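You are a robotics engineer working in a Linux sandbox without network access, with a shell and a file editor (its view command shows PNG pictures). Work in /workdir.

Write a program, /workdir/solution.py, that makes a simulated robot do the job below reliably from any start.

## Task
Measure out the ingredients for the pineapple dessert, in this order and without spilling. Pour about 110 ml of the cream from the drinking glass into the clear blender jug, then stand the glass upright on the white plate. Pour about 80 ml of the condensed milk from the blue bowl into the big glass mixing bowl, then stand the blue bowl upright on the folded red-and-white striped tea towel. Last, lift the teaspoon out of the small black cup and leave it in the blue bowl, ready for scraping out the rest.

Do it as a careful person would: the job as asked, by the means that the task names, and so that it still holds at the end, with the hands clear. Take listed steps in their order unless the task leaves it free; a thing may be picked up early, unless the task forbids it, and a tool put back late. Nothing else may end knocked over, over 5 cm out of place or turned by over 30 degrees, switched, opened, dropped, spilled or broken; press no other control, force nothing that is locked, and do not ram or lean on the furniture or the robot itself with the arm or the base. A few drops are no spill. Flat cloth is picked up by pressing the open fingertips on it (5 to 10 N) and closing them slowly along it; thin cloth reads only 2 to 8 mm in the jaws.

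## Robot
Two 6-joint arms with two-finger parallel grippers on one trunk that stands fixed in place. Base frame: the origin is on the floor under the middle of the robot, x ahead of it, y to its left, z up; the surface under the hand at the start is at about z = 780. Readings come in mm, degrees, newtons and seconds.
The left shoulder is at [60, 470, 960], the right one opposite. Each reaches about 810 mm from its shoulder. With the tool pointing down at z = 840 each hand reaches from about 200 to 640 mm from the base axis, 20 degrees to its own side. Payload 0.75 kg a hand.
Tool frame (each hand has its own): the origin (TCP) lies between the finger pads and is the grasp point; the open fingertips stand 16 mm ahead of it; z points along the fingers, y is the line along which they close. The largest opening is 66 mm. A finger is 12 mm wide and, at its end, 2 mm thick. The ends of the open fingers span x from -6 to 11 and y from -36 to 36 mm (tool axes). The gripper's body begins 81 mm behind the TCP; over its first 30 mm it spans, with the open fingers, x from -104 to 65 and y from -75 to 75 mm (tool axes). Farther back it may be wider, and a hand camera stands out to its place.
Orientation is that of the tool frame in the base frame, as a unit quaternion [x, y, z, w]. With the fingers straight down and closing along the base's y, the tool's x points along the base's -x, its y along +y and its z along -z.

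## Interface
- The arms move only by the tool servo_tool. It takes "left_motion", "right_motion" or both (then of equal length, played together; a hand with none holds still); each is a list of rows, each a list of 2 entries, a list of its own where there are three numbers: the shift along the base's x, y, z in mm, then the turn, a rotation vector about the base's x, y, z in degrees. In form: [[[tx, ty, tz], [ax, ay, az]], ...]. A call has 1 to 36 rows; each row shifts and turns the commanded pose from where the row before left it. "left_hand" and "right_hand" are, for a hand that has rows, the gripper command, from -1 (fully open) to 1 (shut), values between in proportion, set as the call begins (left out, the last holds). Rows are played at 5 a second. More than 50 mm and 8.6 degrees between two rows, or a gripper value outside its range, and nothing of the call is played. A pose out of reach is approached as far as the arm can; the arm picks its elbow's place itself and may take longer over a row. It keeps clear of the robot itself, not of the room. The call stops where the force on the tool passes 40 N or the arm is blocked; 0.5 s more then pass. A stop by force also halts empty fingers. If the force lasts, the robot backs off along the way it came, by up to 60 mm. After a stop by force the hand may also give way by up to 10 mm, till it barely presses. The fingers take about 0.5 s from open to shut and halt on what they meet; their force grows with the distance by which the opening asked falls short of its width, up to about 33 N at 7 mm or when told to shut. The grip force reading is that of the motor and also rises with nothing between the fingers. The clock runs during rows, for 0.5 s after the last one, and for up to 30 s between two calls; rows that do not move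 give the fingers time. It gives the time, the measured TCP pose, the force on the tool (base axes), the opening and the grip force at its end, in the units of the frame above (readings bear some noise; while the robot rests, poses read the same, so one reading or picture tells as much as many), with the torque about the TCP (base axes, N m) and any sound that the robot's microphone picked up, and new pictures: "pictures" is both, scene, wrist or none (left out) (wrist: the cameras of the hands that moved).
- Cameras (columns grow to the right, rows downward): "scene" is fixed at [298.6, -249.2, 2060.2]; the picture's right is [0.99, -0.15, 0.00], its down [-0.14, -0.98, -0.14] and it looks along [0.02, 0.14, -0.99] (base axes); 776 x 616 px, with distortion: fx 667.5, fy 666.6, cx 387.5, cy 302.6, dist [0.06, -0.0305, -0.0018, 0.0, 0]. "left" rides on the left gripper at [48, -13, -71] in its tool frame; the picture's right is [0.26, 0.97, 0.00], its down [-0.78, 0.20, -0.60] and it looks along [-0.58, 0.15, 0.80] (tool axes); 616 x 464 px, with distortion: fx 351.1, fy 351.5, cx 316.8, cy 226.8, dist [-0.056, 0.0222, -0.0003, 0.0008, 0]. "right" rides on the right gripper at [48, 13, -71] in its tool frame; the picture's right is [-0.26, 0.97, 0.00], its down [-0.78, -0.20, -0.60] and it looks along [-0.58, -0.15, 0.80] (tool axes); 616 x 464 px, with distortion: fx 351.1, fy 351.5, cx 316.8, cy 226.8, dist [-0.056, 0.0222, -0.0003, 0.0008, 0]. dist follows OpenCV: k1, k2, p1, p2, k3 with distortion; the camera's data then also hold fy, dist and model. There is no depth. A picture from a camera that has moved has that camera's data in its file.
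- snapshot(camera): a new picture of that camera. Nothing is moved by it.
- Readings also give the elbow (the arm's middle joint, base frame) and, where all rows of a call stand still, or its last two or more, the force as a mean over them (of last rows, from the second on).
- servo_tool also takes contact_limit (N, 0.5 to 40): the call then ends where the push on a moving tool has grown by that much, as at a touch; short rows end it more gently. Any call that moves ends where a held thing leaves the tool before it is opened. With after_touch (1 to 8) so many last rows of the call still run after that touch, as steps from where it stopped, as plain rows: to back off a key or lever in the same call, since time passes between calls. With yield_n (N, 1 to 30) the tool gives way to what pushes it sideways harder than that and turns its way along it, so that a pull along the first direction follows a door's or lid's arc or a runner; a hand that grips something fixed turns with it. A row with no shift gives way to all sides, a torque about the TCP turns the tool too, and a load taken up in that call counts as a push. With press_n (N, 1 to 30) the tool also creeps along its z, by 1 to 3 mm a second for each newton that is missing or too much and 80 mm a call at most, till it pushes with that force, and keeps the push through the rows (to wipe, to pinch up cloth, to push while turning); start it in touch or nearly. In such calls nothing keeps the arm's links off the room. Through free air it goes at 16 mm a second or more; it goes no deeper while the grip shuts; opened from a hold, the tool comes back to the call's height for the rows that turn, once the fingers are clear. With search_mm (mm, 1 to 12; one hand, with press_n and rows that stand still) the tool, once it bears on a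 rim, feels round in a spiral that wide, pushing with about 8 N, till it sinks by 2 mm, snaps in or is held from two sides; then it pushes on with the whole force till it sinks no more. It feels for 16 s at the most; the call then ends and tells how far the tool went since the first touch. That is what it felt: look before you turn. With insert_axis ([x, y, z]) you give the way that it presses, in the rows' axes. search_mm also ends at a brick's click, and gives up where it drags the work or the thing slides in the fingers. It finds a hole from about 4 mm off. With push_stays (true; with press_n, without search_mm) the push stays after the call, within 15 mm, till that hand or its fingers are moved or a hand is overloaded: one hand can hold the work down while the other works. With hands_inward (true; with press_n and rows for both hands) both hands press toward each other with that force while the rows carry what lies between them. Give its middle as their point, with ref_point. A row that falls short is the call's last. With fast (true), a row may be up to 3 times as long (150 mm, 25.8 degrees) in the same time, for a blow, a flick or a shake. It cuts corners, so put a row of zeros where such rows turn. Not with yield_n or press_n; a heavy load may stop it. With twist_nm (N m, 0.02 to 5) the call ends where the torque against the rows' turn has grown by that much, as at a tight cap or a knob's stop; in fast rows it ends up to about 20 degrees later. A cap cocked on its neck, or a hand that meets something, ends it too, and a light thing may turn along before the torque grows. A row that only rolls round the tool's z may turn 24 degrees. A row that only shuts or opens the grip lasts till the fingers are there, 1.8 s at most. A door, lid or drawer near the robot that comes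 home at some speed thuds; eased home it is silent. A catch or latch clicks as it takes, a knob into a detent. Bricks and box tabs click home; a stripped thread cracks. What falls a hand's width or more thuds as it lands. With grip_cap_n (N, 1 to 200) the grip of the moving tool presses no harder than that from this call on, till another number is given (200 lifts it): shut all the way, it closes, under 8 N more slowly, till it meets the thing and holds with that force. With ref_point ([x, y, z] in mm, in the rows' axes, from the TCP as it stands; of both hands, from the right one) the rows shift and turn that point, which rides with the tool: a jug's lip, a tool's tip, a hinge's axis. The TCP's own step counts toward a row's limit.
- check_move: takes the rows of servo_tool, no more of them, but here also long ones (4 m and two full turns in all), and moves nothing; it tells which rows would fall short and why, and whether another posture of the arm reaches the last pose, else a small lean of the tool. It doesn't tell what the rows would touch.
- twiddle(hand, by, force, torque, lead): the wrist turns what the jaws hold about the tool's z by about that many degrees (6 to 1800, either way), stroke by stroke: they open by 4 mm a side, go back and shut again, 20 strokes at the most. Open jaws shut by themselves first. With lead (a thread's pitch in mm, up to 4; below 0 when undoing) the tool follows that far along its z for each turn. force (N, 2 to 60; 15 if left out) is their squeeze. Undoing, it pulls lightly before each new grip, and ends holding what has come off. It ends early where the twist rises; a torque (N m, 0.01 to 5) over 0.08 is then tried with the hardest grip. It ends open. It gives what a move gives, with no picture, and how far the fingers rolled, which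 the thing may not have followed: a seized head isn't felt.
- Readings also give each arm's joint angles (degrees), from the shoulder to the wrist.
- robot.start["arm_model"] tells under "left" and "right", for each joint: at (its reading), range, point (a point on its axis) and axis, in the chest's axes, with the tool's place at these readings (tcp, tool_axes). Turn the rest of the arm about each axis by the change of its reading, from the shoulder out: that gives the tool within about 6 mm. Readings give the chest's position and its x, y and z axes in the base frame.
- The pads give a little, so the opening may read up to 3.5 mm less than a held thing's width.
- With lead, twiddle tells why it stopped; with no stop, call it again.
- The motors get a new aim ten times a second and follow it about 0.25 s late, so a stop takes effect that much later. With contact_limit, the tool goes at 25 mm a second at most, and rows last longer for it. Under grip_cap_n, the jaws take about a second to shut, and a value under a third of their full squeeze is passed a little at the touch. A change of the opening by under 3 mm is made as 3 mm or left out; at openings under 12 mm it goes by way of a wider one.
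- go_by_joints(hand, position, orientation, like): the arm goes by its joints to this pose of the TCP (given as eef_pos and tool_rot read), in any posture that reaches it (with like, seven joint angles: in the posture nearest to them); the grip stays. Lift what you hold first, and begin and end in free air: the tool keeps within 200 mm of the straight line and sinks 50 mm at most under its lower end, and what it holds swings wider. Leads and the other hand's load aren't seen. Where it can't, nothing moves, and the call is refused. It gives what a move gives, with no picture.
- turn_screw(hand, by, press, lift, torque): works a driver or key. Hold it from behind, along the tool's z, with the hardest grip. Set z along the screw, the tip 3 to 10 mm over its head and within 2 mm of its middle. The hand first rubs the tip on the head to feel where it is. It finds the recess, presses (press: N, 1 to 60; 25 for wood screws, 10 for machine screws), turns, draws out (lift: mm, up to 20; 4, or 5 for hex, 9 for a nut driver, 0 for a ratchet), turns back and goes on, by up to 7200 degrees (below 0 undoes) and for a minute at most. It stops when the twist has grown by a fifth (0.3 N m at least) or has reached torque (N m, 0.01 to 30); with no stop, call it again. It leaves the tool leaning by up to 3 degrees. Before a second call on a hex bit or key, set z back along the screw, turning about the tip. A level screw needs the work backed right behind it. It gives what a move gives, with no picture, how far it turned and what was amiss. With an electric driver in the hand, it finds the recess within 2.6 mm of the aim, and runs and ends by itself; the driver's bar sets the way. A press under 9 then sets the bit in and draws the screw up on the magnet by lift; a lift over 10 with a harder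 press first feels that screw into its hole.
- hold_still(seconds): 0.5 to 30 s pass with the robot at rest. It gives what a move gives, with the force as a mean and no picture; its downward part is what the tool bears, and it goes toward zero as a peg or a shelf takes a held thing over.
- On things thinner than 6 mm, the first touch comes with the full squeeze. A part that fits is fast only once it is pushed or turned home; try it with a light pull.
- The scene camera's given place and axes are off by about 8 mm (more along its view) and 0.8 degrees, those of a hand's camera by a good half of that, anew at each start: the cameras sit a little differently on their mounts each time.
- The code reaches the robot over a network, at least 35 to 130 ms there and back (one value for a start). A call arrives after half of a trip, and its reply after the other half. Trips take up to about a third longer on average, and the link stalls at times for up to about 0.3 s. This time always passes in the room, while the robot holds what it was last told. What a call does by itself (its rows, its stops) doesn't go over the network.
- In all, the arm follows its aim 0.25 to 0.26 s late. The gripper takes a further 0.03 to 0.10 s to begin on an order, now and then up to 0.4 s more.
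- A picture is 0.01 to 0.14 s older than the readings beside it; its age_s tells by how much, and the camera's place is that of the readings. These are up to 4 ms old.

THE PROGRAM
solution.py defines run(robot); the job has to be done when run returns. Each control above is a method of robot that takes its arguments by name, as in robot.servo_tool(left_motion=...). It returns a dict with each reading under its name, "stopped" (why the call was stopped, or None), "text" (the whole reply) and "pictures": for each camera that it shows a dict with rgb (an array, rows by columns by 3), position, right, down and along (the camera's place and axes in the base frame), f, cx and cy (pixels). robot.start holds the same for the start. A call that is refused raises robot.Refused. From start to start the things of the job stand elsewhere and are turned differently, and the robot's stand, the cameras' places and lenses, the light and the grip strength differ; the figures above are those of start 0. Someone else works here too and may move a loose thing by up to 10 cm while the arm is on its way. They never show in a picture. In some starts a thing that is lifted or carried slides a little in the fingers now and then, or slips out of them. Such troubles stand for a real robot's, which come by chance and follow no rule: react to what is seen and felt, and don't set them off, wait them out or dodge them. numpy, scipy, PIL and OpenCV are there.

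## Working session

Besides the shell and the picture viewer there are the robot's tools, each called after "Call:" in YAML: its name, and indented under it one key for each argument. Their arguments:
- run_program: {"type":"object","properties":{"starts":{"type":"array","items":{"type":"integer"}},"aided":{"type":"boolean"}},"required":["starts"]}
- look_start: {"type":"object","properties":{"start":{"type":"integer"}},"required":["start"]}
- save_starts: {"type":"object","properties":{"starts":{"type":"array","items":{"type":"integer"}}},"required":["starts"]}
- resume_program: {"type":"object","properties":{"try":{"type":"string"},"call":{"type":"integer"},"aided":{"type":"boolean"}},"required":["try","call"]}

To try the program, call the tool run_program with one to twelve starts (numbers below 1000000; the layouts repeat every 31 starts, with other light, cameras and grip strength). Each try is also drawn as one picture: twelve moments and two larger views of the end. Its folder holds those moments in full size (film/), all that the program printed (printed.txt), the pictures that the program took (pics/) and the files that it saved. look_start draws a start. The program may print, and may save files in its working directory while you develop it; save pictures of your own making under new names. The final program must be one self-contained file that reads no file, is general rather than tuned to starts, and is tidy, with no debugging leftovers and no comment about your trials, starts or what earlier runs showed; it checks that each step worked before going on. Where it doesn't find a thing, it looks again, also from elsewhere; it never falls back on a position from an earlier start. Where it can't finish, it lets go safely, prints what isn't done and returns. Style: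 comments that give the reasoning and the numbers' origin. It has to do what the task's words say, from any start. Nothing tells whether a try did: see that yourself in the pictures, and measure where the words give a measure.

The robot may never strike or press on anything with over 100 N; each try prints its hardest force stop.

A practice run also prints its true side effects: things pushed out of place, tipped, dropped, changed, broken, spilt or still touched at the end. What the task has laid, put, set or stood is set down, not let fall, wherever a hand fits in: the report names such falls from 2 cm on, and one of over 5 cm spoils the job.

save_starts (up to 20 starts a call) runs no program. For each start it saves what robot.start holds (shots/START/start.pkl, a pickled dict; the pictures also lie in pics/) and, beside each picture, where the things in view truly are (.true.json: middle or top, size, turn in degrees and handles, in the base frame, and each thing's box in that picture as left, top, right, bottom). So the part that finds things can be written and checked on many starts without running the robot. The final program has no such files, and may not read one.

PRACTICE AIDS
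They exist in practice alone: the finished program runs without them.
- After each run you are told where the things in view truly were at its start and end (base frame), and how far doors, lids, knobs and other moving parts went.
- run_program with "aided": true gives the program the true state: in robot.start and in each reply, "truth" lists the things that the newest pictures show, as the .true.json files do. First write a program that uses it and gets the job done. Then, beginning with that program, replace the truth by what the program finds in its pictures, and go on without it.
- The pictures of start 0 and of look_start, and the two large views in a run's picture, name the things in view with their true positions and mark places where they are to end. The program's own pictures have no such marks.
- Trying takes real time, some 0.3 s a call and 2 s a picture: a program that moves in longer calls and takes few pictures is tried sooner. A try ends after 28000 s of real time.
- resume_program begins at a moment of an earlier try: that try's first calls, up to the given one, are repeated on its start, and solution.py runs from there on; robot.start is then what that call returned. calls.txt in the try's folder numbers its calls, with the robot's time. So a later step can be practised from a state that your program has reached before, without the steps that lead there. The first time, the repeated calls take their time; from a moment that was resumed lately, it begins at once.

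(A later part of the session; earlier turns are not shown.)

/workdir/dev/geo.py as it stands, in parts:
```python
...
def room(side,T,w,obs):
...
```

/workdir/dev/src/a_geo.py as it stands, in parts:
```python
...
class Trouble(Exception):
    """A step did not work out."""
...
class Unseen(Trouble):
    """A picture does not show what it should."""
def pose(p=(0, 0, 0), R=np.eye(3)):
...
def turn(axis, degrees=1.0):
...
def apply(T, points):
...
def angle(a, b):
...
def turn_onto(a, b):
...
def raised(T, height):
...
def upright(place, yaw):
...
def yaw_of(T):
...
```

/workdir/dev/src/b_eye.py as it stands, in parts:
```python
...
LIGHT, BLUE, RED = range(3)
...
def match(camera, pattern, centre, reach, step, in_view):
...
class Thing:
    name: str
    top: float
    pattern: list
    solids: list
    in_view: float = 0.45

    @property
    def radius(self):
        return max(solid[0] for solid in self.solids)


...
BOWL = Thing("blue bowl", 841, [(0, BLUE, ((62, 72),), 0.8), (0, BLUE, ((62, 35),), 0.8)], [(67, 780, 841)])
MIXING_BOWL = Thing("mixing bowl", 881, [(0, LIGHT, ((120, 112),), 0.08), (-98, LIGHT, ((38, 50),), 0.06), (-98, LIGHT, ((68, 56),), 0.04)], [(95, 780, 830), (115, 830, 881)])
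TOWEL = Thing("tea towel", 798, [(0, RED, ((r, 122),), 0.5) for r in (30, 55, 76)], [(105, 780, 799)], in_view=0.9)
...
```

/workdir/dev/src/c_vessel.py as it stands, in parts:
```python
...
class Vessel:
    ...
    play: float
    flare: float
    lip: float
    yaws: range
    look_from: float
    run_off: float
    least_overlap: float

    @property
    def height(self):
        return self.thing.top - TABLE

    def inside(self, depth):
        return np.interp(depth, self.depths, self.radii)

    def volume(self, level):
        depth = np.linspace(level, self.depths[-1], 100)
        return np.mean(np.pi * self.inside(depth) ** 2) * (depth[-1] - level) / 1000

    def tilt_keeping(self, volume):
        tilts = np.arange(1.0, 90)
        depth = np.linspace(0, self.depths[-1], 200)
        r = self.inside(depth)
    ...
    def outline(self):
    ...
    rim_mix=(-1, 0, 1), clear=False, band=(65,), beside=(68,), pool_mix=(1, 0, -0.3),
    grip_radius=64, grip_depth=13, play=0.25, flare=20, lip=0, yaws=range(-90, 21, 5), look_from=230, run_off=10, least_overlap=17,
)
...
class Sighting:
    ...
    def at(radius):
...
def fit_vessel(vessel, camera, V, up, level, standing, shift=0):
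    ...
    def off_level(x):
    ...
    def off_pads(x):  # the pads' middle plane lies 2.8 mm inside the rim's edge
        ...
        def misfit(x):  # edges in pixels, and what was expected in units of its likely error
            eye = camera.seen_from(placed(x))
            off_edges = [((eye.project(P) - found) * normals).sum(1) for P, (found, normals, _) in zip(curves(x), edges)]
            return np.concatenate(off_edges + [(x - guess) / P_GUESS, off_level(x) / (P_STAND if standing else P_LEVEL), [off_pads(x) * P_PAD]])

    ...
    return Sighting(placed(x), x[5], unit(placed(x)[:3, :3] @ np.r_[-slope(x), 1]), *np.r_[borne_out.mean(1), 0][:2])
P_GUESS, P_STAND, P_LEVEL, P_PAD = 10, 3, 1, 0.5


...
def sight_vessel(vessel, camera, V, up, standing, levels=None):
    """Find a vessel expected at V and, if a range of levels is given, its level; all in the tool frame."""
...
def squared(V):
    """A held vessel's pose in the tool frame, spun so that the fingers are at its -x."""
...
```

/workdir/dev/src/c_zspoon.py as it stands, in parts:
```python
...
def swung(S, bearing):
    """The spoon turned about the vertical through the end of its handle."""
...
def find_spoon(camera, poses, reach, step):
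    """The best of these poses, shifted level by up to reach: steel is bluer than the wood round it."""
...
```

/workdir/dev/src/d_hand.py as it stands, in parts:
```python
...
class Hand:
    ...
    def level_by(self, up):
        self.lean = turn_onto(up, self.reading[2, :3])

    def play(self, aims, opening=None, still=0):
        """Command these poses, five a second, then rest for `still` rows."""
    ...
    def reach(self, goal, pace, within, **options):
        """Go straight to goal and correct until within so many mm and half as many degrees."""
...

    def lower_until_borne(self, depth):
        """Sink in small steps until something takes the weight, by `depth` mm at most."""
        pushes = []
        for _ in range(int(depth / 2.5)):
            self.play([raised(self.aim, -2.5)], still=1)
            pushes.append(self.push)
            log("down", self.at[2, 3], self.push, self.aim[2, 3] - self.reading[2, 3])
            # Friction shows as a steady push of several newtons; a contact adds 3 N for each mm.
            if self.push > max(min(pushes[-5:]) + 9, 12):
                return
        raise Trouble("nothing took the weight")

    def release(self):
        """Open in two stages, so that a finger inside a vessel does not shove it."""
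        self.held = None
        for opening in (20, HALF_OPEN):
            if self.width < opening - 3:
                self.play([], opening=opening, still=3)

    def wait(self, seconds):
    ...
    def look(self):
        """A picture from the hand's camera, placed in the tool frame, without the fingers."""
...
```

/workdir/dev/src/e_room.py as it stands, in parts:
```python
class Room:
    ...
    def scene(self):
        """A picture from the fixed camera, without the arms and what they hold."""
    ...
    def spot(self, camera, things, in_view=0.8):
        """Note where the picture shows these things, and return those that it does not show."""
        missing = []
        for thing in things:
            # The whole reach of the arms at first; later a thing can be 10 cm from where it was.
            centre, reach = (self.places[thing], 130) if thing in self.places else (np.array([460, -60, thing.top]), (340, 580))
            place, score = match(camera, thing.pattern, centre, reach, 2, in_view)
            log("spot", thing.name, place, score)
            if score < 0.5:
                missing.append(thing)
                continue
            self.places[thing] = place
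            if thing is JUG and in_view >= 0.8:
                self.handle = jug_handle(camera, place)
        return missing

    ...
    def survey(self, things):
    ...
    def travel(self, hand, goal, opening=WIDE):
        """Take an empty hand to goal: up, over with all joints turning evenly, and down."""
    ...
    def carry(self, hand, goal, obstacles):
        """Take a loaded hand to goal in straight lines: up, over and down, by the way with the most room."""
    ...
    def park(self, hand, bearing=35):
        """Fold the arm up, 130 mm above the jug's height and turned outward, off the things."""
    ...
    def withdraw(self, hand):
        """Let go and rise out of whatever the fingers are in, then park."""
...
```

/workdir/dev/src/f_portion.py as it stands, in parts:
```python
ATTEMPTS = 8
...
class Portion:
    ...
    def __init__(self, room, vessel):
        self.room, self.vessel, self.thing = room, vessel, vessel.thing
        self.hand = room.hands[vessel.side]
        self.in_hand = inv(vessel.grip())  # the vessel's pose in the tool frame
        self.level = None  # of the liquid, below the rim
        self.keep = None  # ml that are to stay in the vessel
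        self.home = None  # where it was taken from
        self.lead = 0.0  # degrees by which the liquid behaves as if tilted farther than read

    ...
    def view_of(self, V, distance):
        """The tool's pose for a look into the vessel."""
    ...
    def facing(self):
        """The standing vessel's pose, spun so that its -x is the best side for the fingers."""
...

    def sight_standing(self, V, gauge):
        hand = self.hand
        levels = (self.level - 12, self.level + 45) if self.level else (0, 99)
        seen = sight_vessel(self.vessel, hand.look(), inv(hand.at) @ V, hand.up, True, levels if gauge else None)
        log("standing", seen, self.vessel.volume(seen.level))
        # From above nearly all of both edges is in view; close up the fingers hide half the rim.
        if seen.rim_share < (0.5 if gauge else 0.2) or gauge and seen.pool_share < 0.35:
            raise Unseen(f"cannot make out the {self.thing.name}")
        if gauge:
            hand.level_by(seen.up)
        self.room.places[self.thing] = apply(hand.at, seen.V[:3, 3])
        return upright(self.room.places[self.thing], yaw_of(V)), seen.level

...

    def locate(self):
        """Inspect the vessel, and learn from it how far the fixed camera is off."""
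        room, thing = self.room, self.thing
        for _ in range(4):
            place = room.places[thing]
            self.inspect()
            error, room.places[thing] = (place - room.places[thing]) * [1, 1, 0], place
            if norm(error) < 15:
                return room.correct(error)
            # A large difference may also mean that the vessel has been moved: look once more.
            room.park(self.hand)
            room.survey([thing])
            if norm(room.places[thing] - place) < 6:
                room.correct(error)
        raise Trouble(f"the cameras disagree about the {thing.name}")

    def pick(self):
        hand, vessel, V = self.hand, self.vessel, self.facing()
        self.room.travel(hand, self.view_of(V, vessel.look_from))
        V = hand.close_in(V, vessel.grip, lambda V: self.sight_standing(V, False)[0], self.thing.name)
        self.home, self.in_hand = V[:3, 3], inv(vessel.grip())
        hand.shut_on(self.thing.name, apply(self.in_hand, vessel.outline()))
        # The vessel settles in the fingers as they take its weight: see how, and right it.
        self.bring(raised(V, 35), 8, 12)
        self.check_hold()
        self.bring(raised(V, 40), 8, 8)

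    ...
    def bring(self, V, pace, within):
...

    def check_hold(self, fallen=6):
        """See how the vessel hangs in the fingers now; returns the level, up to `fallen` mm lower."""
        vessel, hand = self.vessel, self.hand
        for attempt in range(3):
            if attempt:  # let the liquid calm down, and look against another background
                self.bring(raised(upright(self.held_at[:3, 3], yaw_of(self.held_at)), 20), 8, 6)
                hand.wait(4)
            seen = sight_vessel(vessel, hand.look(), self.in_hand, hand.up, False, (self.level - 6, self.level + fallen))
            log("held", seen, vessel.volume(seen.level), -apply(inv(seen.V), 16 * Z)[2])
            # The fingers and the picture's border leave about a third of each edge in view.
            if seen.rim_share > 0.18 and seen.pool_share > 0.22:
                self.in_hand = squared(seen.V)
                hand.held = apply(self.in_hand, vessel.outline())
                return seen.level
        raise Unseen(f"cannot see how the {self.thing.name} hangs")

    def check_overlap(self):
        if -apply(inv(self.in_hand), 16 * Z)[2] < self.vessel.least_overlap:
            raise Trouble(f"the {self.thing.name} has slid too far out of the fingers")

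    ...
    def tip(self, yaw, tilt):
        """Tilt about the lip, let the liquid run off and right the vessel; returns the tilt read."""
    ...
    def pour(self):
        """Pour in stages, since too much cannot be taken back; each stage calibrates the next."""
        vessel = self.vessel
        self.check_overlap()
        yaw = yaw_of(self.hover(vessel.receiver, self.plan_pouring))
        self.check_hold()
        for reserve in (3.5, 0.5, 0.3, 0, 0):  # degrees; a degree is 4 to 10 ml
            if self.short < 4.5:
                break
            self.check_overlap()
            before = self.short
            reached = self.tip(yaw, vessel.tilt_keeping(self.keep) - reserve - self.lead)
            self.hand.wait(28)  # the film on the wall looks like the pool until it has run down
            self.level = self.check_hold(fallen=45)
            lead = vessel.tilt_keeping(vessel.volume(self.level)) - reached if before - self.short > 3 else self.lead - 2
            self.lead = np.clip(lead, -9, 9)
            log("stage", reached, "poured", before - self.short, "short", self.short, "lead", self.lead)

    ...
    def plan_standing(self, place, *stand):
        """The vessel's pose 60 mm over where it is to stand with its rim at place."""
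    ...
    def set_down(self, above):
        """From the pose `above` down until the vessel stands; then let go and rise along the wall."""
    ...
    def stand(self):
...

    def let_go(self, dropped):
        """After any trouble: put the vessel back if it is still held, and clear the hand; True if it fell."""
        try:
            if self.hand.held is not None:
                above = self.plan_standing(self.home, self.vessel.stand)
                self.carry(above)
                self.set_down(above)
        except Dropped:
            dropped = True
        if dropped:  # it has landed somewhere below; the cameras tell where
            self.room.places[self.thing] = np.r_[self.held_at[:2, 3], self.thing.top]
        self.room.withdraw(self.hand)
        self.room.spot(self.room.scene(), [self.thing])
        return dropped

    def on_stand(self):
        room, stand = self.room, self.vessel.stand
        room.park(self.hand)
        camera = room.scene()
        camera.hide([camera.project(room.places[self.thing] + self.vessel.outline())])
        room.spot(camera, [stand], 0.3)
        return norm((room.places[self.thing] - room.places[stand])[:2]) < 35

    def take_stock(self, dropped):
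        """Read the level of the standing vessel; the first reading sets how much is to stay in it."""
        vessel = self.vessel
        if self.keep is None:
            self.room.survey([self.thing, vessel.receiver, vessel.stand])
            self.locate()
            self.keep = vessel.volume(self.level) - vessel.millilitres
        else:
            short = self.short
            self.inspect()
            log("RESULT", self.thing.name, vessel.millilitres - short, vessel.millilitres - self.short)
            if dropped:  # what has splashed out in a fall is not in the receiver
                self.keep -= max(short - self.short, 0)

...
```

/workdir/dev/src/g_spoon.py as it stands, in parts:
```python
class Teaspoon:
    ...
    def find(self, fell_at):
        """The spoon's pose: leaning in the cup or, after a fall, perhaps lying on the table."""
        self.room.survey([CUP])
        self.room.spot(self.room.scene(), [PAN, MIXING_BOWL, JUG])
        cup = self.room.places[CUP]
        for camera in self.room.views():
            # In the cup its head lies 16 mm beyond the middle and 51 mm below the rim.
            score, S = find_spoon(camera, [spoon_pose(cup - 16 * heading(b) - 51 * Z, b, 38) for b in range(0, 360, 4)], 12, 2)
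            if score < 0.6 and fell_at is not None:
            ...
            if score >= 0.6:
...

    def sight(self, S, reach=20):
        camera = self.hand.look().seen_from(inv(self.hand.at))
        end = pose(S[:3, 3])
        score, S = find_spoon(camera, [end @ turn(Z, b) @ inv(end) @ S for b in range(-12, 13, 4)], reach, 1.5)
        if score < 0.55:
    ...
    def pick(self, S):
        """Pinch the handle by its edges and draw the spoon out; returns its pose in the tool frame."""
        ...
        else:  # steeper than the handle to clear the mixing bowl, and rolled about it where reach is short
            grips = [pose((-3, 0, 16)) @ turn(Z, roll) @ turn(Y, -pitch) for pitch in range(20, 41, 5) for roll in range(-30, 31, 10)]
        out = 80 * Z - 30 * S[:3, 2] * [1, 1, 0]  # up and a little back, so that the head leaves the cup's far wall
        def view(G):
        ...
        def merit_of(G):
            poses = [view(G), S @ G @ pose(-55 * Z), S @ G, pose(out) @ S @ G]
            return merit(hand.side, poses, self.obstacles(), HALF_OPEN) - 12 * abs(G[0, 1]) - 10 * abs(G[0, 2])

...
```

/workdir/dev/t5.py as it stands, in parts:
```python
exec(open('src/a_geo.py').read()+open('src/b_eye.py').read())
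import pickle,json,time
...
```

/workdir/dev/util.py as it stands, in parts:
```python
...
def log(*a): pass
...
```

```bash
cd /workdir/dev; cp -r src old/src_v3; python3 - <<'E'
def sub(p,a,b,n=1):
    s=open('src/'+p).read(); assert s.count(a)>=1,(p,a); open('src/'+p,'w').write(s.replace(a,b) if n==0 else s.replace(a,b,n))
# things
sub('b_eye.py',"    in_view: float = 0.45\n","    in_view: float = 0.45\n    filled: list = None\n")
sub('b_eye.py',"[(95, 780, 830), (115, 830, 881)])","[(95, 780, 830), (115, 830, 881)],\n                    filled=[(0, LIGHT, ((120, 112),), 0.08), (0, LIGHT, ((122, 110),), 0.05), (-90, LIGHT, ((40, 74),), 0.12)])")
sub('e_room.py',"            place, score = match(camera, thing.pattern, centre, reach, 2, in_view)\n",
"            place, score = max((match(camera, pattern, centre, reach, 2, in_view) for pattern in (thing.pattern, thing.filled) if pattern), key=lambda m: m[1])\n")
# estimator constants
sub('c_vessel.py',"[(x - guess) / P_GUESS, off_level(x) / (P_STAND if standing else P_LEVEL), [off_pads(x) * P_PAD]]","[(x - guess) / 10, off_level(x) / (3 if standing else 1), [off_pads(x)]]")
sub('c_vessel.py',"P_GUESS, P_STAND, P_LEVEL, P_PAD = 10, 3, 1, 0.5\n","")
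sub('c_vessel.py',"play=3,","play=6,"); sub('c_vessel.py',"play=0.25,","play=0.5,")
# hand
sub('d_hand.py',"""        self.lean = turn_onto(up, self.reading[2, :3])
""","""        \"\"\"Take the vertical from a liquid's surface; the readings are never 9 degrees off.\"\"\"
        if angle(up, self.reading[2, :3]) < 9:
            self.lean = turn_onto(up, self.reading[2, :3])
""")
s=open('src/d_hand.py').read(); a=s.index("    def lower_until_borne"); b=s.index("    def release")
s=s[:a]+'''    def lower_until_borne(self, depth):
        """Sink in steps of 2.5 mm until something takes the weight, by `depth` mm at most."""
        heights, pushes = [], []
        for _ in range(int(depth / 2.5)):
            self.play([raised(self.aim, -2.5)], still=1)
            heights.append(self.reading[2, 3])
            pushes.append(self.push)
            log("down", self.at[2, 3], self.push, self.aim[2, 3] - self.reading[2, 3])
            # Friction shows as a steady push. A contact adds 1 N a mm with the arm stretched and
            # 5 N a mm with it folded; a soft one shows first in that the hand no longer sinks.
            stalled = len(heights) > 3 and heights[-4] - heights[-1] < 3.5
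            if self.push > min(pushes[-6:]) + (4 if stalled else 10):
                return self.play([raised(self.aim, 3)], still=1)

'''+s[b:]
open('src/d_hand.py','w').write(s)
# spoon
sub('g_spoon.py',"b, 38) for","b, 40) for")
sub('g_spoon.py',"""        end = pose(S[:3, 3])
        score, S = find_spoon(camera, [end @ turn(Z, b) @ inv(end) @ S for b in range(-12, 13, 4)], reach, 1.5)""","""        score, S = find_spoon(camera, [swung(S, b) for b in range(-12, 13, 4)], reach, 1.5)""")
sub('g_spoon.py',"pose((-3, 0, 16))","pose((-2, 0, 17))")
sub('g_spoon.py',"range(-30, 31, 10)","range(-20, 21, 10)")
sub('g_spoon.py',"- 12 * abs(G[0, 1])","- 20 * abs(G[0, 1])")
# portion
p='f_portion.py'
sub(p,"        self.keep = None","        self.tipped = False  # whether liquid may have left since the level was read\n        self.fell = False\n        self.keep = None")
sub(p,'''    @property
    def held_at''','''    @property
    def levels(self):
        """Where to look for the level: a narrow range keeps other round edges from passing for it."""
        return (self.level - 6, self.level + (45 if self.tipped or self.fell else 6)) if self.level else (0, 99)

    @property
    def held_at''')
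s=open('src/'+p).read(); a=s.index("    def sight_standing"); b=s.index("    def locate")
s=s[:a]+'''    def sight_standing(self, V, levels=None):
        """Look at the vessel expected at V; returns its pose and the sighting."""
        hand = self.hand
        seen = sight_vessel(self.vessel, hand.look(), inv(hand.at) @ V, hand.up, True, levels)
        log("standing", seen, self.vessel.volume(seen.level))
        # From above nearly all the rim is in view; with the fingers close they hide over half.
        if seen.rim_share < (0.45 if hand.width > 50 else 0.2):
            raise Unseen(f"cannot make out the {self.thing.name}")
        if seen.pool_share > 0.35:
            hand.level_by(seen.up)
        self.room.places[self.thing] = apply(hand.at, seen.V[:3, 3])
        return upright(self.room.places[self.thing], yaw_of(V)), seen

    def inspect(self):
        """Find the vessel from well above; then read its level from close up till two readings agree."""
        for higher, aside in ((0, 0), (30, 25), (-15, -25)):
            with suppress(Unseen):
                V = self.facing()
                self.room.travel(self.hand, self.view_of(pose(aside * Y) @ V, 290 + higher))
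                V, _ = self.sight_standing(V)
                readings = [np.inf]
                for _ in range(4):
                    self.hand.reach(self.view_of(V, self.vessel.look_from + higher), 30, 6)
                    V, seen = self.sight_standing(V, self.levels)
                    if seen.pool_share > 0.35:
                        readings.append(seen.level)
                        if abs(readings[-1] - readings[-2]) < 0.6:
                            self.level, self.tipped = np.mean(readings[-2:]), False
                            return
            self.room.park(self.hand)
            self.room.spot(self.room.scene(), [self.thing])
        raise Trouble(f"cannot read the level in the {self.thing.name}")

'''+s[b:]
a=s.index("    def check_hold"); b=s.index("    def check_overlap")
s=s[:a]+'''    def check_hold(self):
        """See how the vessel hangs in the fingers now; returns the level."""
        vessel, hand = self.vessel, self.hand
        for attempt, seconds in enumerate((5, 12, 20)):
            if attempt:  # look against another background
                self.bring(raised(upright(self.held_at[:3, 3], yaw_of(self.held_at)), 15), 4, 8)
            hand.wait(seconds)  # for the liquid to calm down and run off the wall
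            seen = sight_vessel(vessel, hand.look(), self.in_hand, hand.up, False, self.levels)
            log("held", seen, vessel.volume(seen.level), -apply(inv(seen.V), 16 * Z)[2])
            # The fingers and the picture's border leave 15 to 40 % of the rim and 30 to 50 % of the shore in view.
            if seen.rim_share > 0.11 and seen.pool_share > 0.27:
                self.in_hand = squared(seen.V)
                hand.held = apply(self.in_hand, vessel.outline())
                return seen.level
        raise Unseen(f"cannot see how the {self.thing.name} hangs")

'''+s[b:]
a=s.index("    def let_go"); b=s.index("    def on_stand")
s=s[:a]+'''    def recover(self):
        """After any trouble: put the vessel back if it is still held, and clear the hand."""
        if self.hand.held is not None:
            above = self.plan_standing(self.home, self.vessel.stand)
            self.carry(above)
            self.set_down(above)
        self.room.withdraw(self.hand)
        self.room.spot(self.room.scene(), [self.thing])

'''+s[b:]
a=s.index("    def take_stock")
s=s[:a]+'''    def take_stock(self):
        """Read the level of the standing vessel; the first reading sets how much is to stay in it."""
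        vessel = self.vessel
        if self.keep is None:
            self.room.survey([self.thing, vessel.receiver, vessel.stand])
            self.locate()
            self.keep = vessel.volume(self.level) - vessel.millilitres
        else:
            short, splashed = self.short, self.fell and not self.tipped
            self.inspect()
            log("RESULT", self.thing.name, vessel.millilitres - short, vessel.millilitres - self.short)
            if splashed:  # what has left the vessel in a fall is not in the receiver
                self.keep -= max(short - self.short, 0)
        self.fell = False

    def run(self):
        vessel, troubled = self.vessel, False
        for _ in range(ATTEMPTS):
            try:
                if troubled:
                    self.recover()
                troubled = False
                self.take_stock()
                if self.short < 0.1 * vessel.millilitres and self.on_stand():
                    print(f"Poured {vessel.millilitres - self.short:.0f} ml from the {self.thing.name}.")
                    return
                self.pick()
                if self.short > 4.5:
                    self.pour()
                self.stand()
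            except Trouble as trouble:
                print(f"Trying again: {trouble}.")
                troubled = True
                if isinstance(trouble, Dropped):  # it has landed somewhere below; the cameras tell where
                    self.fell, self.room.places[self.thing] = True, np.r_[self.held_at[:2, 3], self.thing.top]
        raise Trouble(f"too many attempts with the {self.thing.name}")
'''
open('src/'+p,'w').write(s)
sub(p,"lambda V: self.sight_standing(V, False)[0]","lambda V: self.sight_standing(V)[0]")
sub(p,"(3.5, 0.5, 0.3, 0, 0)","(3.5, 1.3, 0.4, 0.2, 0, 0)")
sub(p,"            reached = self.tip(","            self.tipped = True\n            reached = self.tip(")
sub(p,"            self.hand.wait(28)","            self.hand.wait(24)")
sub(p,"            self.level = self.check_hold(fallen=45)","            self.level, self.tipped = self.check_hold(), False")
sub(p,"self.check_hold(fallen=45)","self.check_hold()")
E
./build.sh && python3 sc4.py | head -3
```

```text
017_start0 5 old [-2. -8.] 0.82 a [ -4. -10.] 0.55 b [-98. -98.] 0.42 c [ -5. -10.] 0.57
017_start0 306 old [-2. -8.] 0.83 a [  10. -150.] 0.46 b [  47. -148.] 0.48 c [ -6. -11.] 0.46
017_start0 310 old [-2. -8.] 0.84 a [-4. -8.] 0.55 b [  49. -146.] 0.39 c [-5. -7.] 0.57
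```

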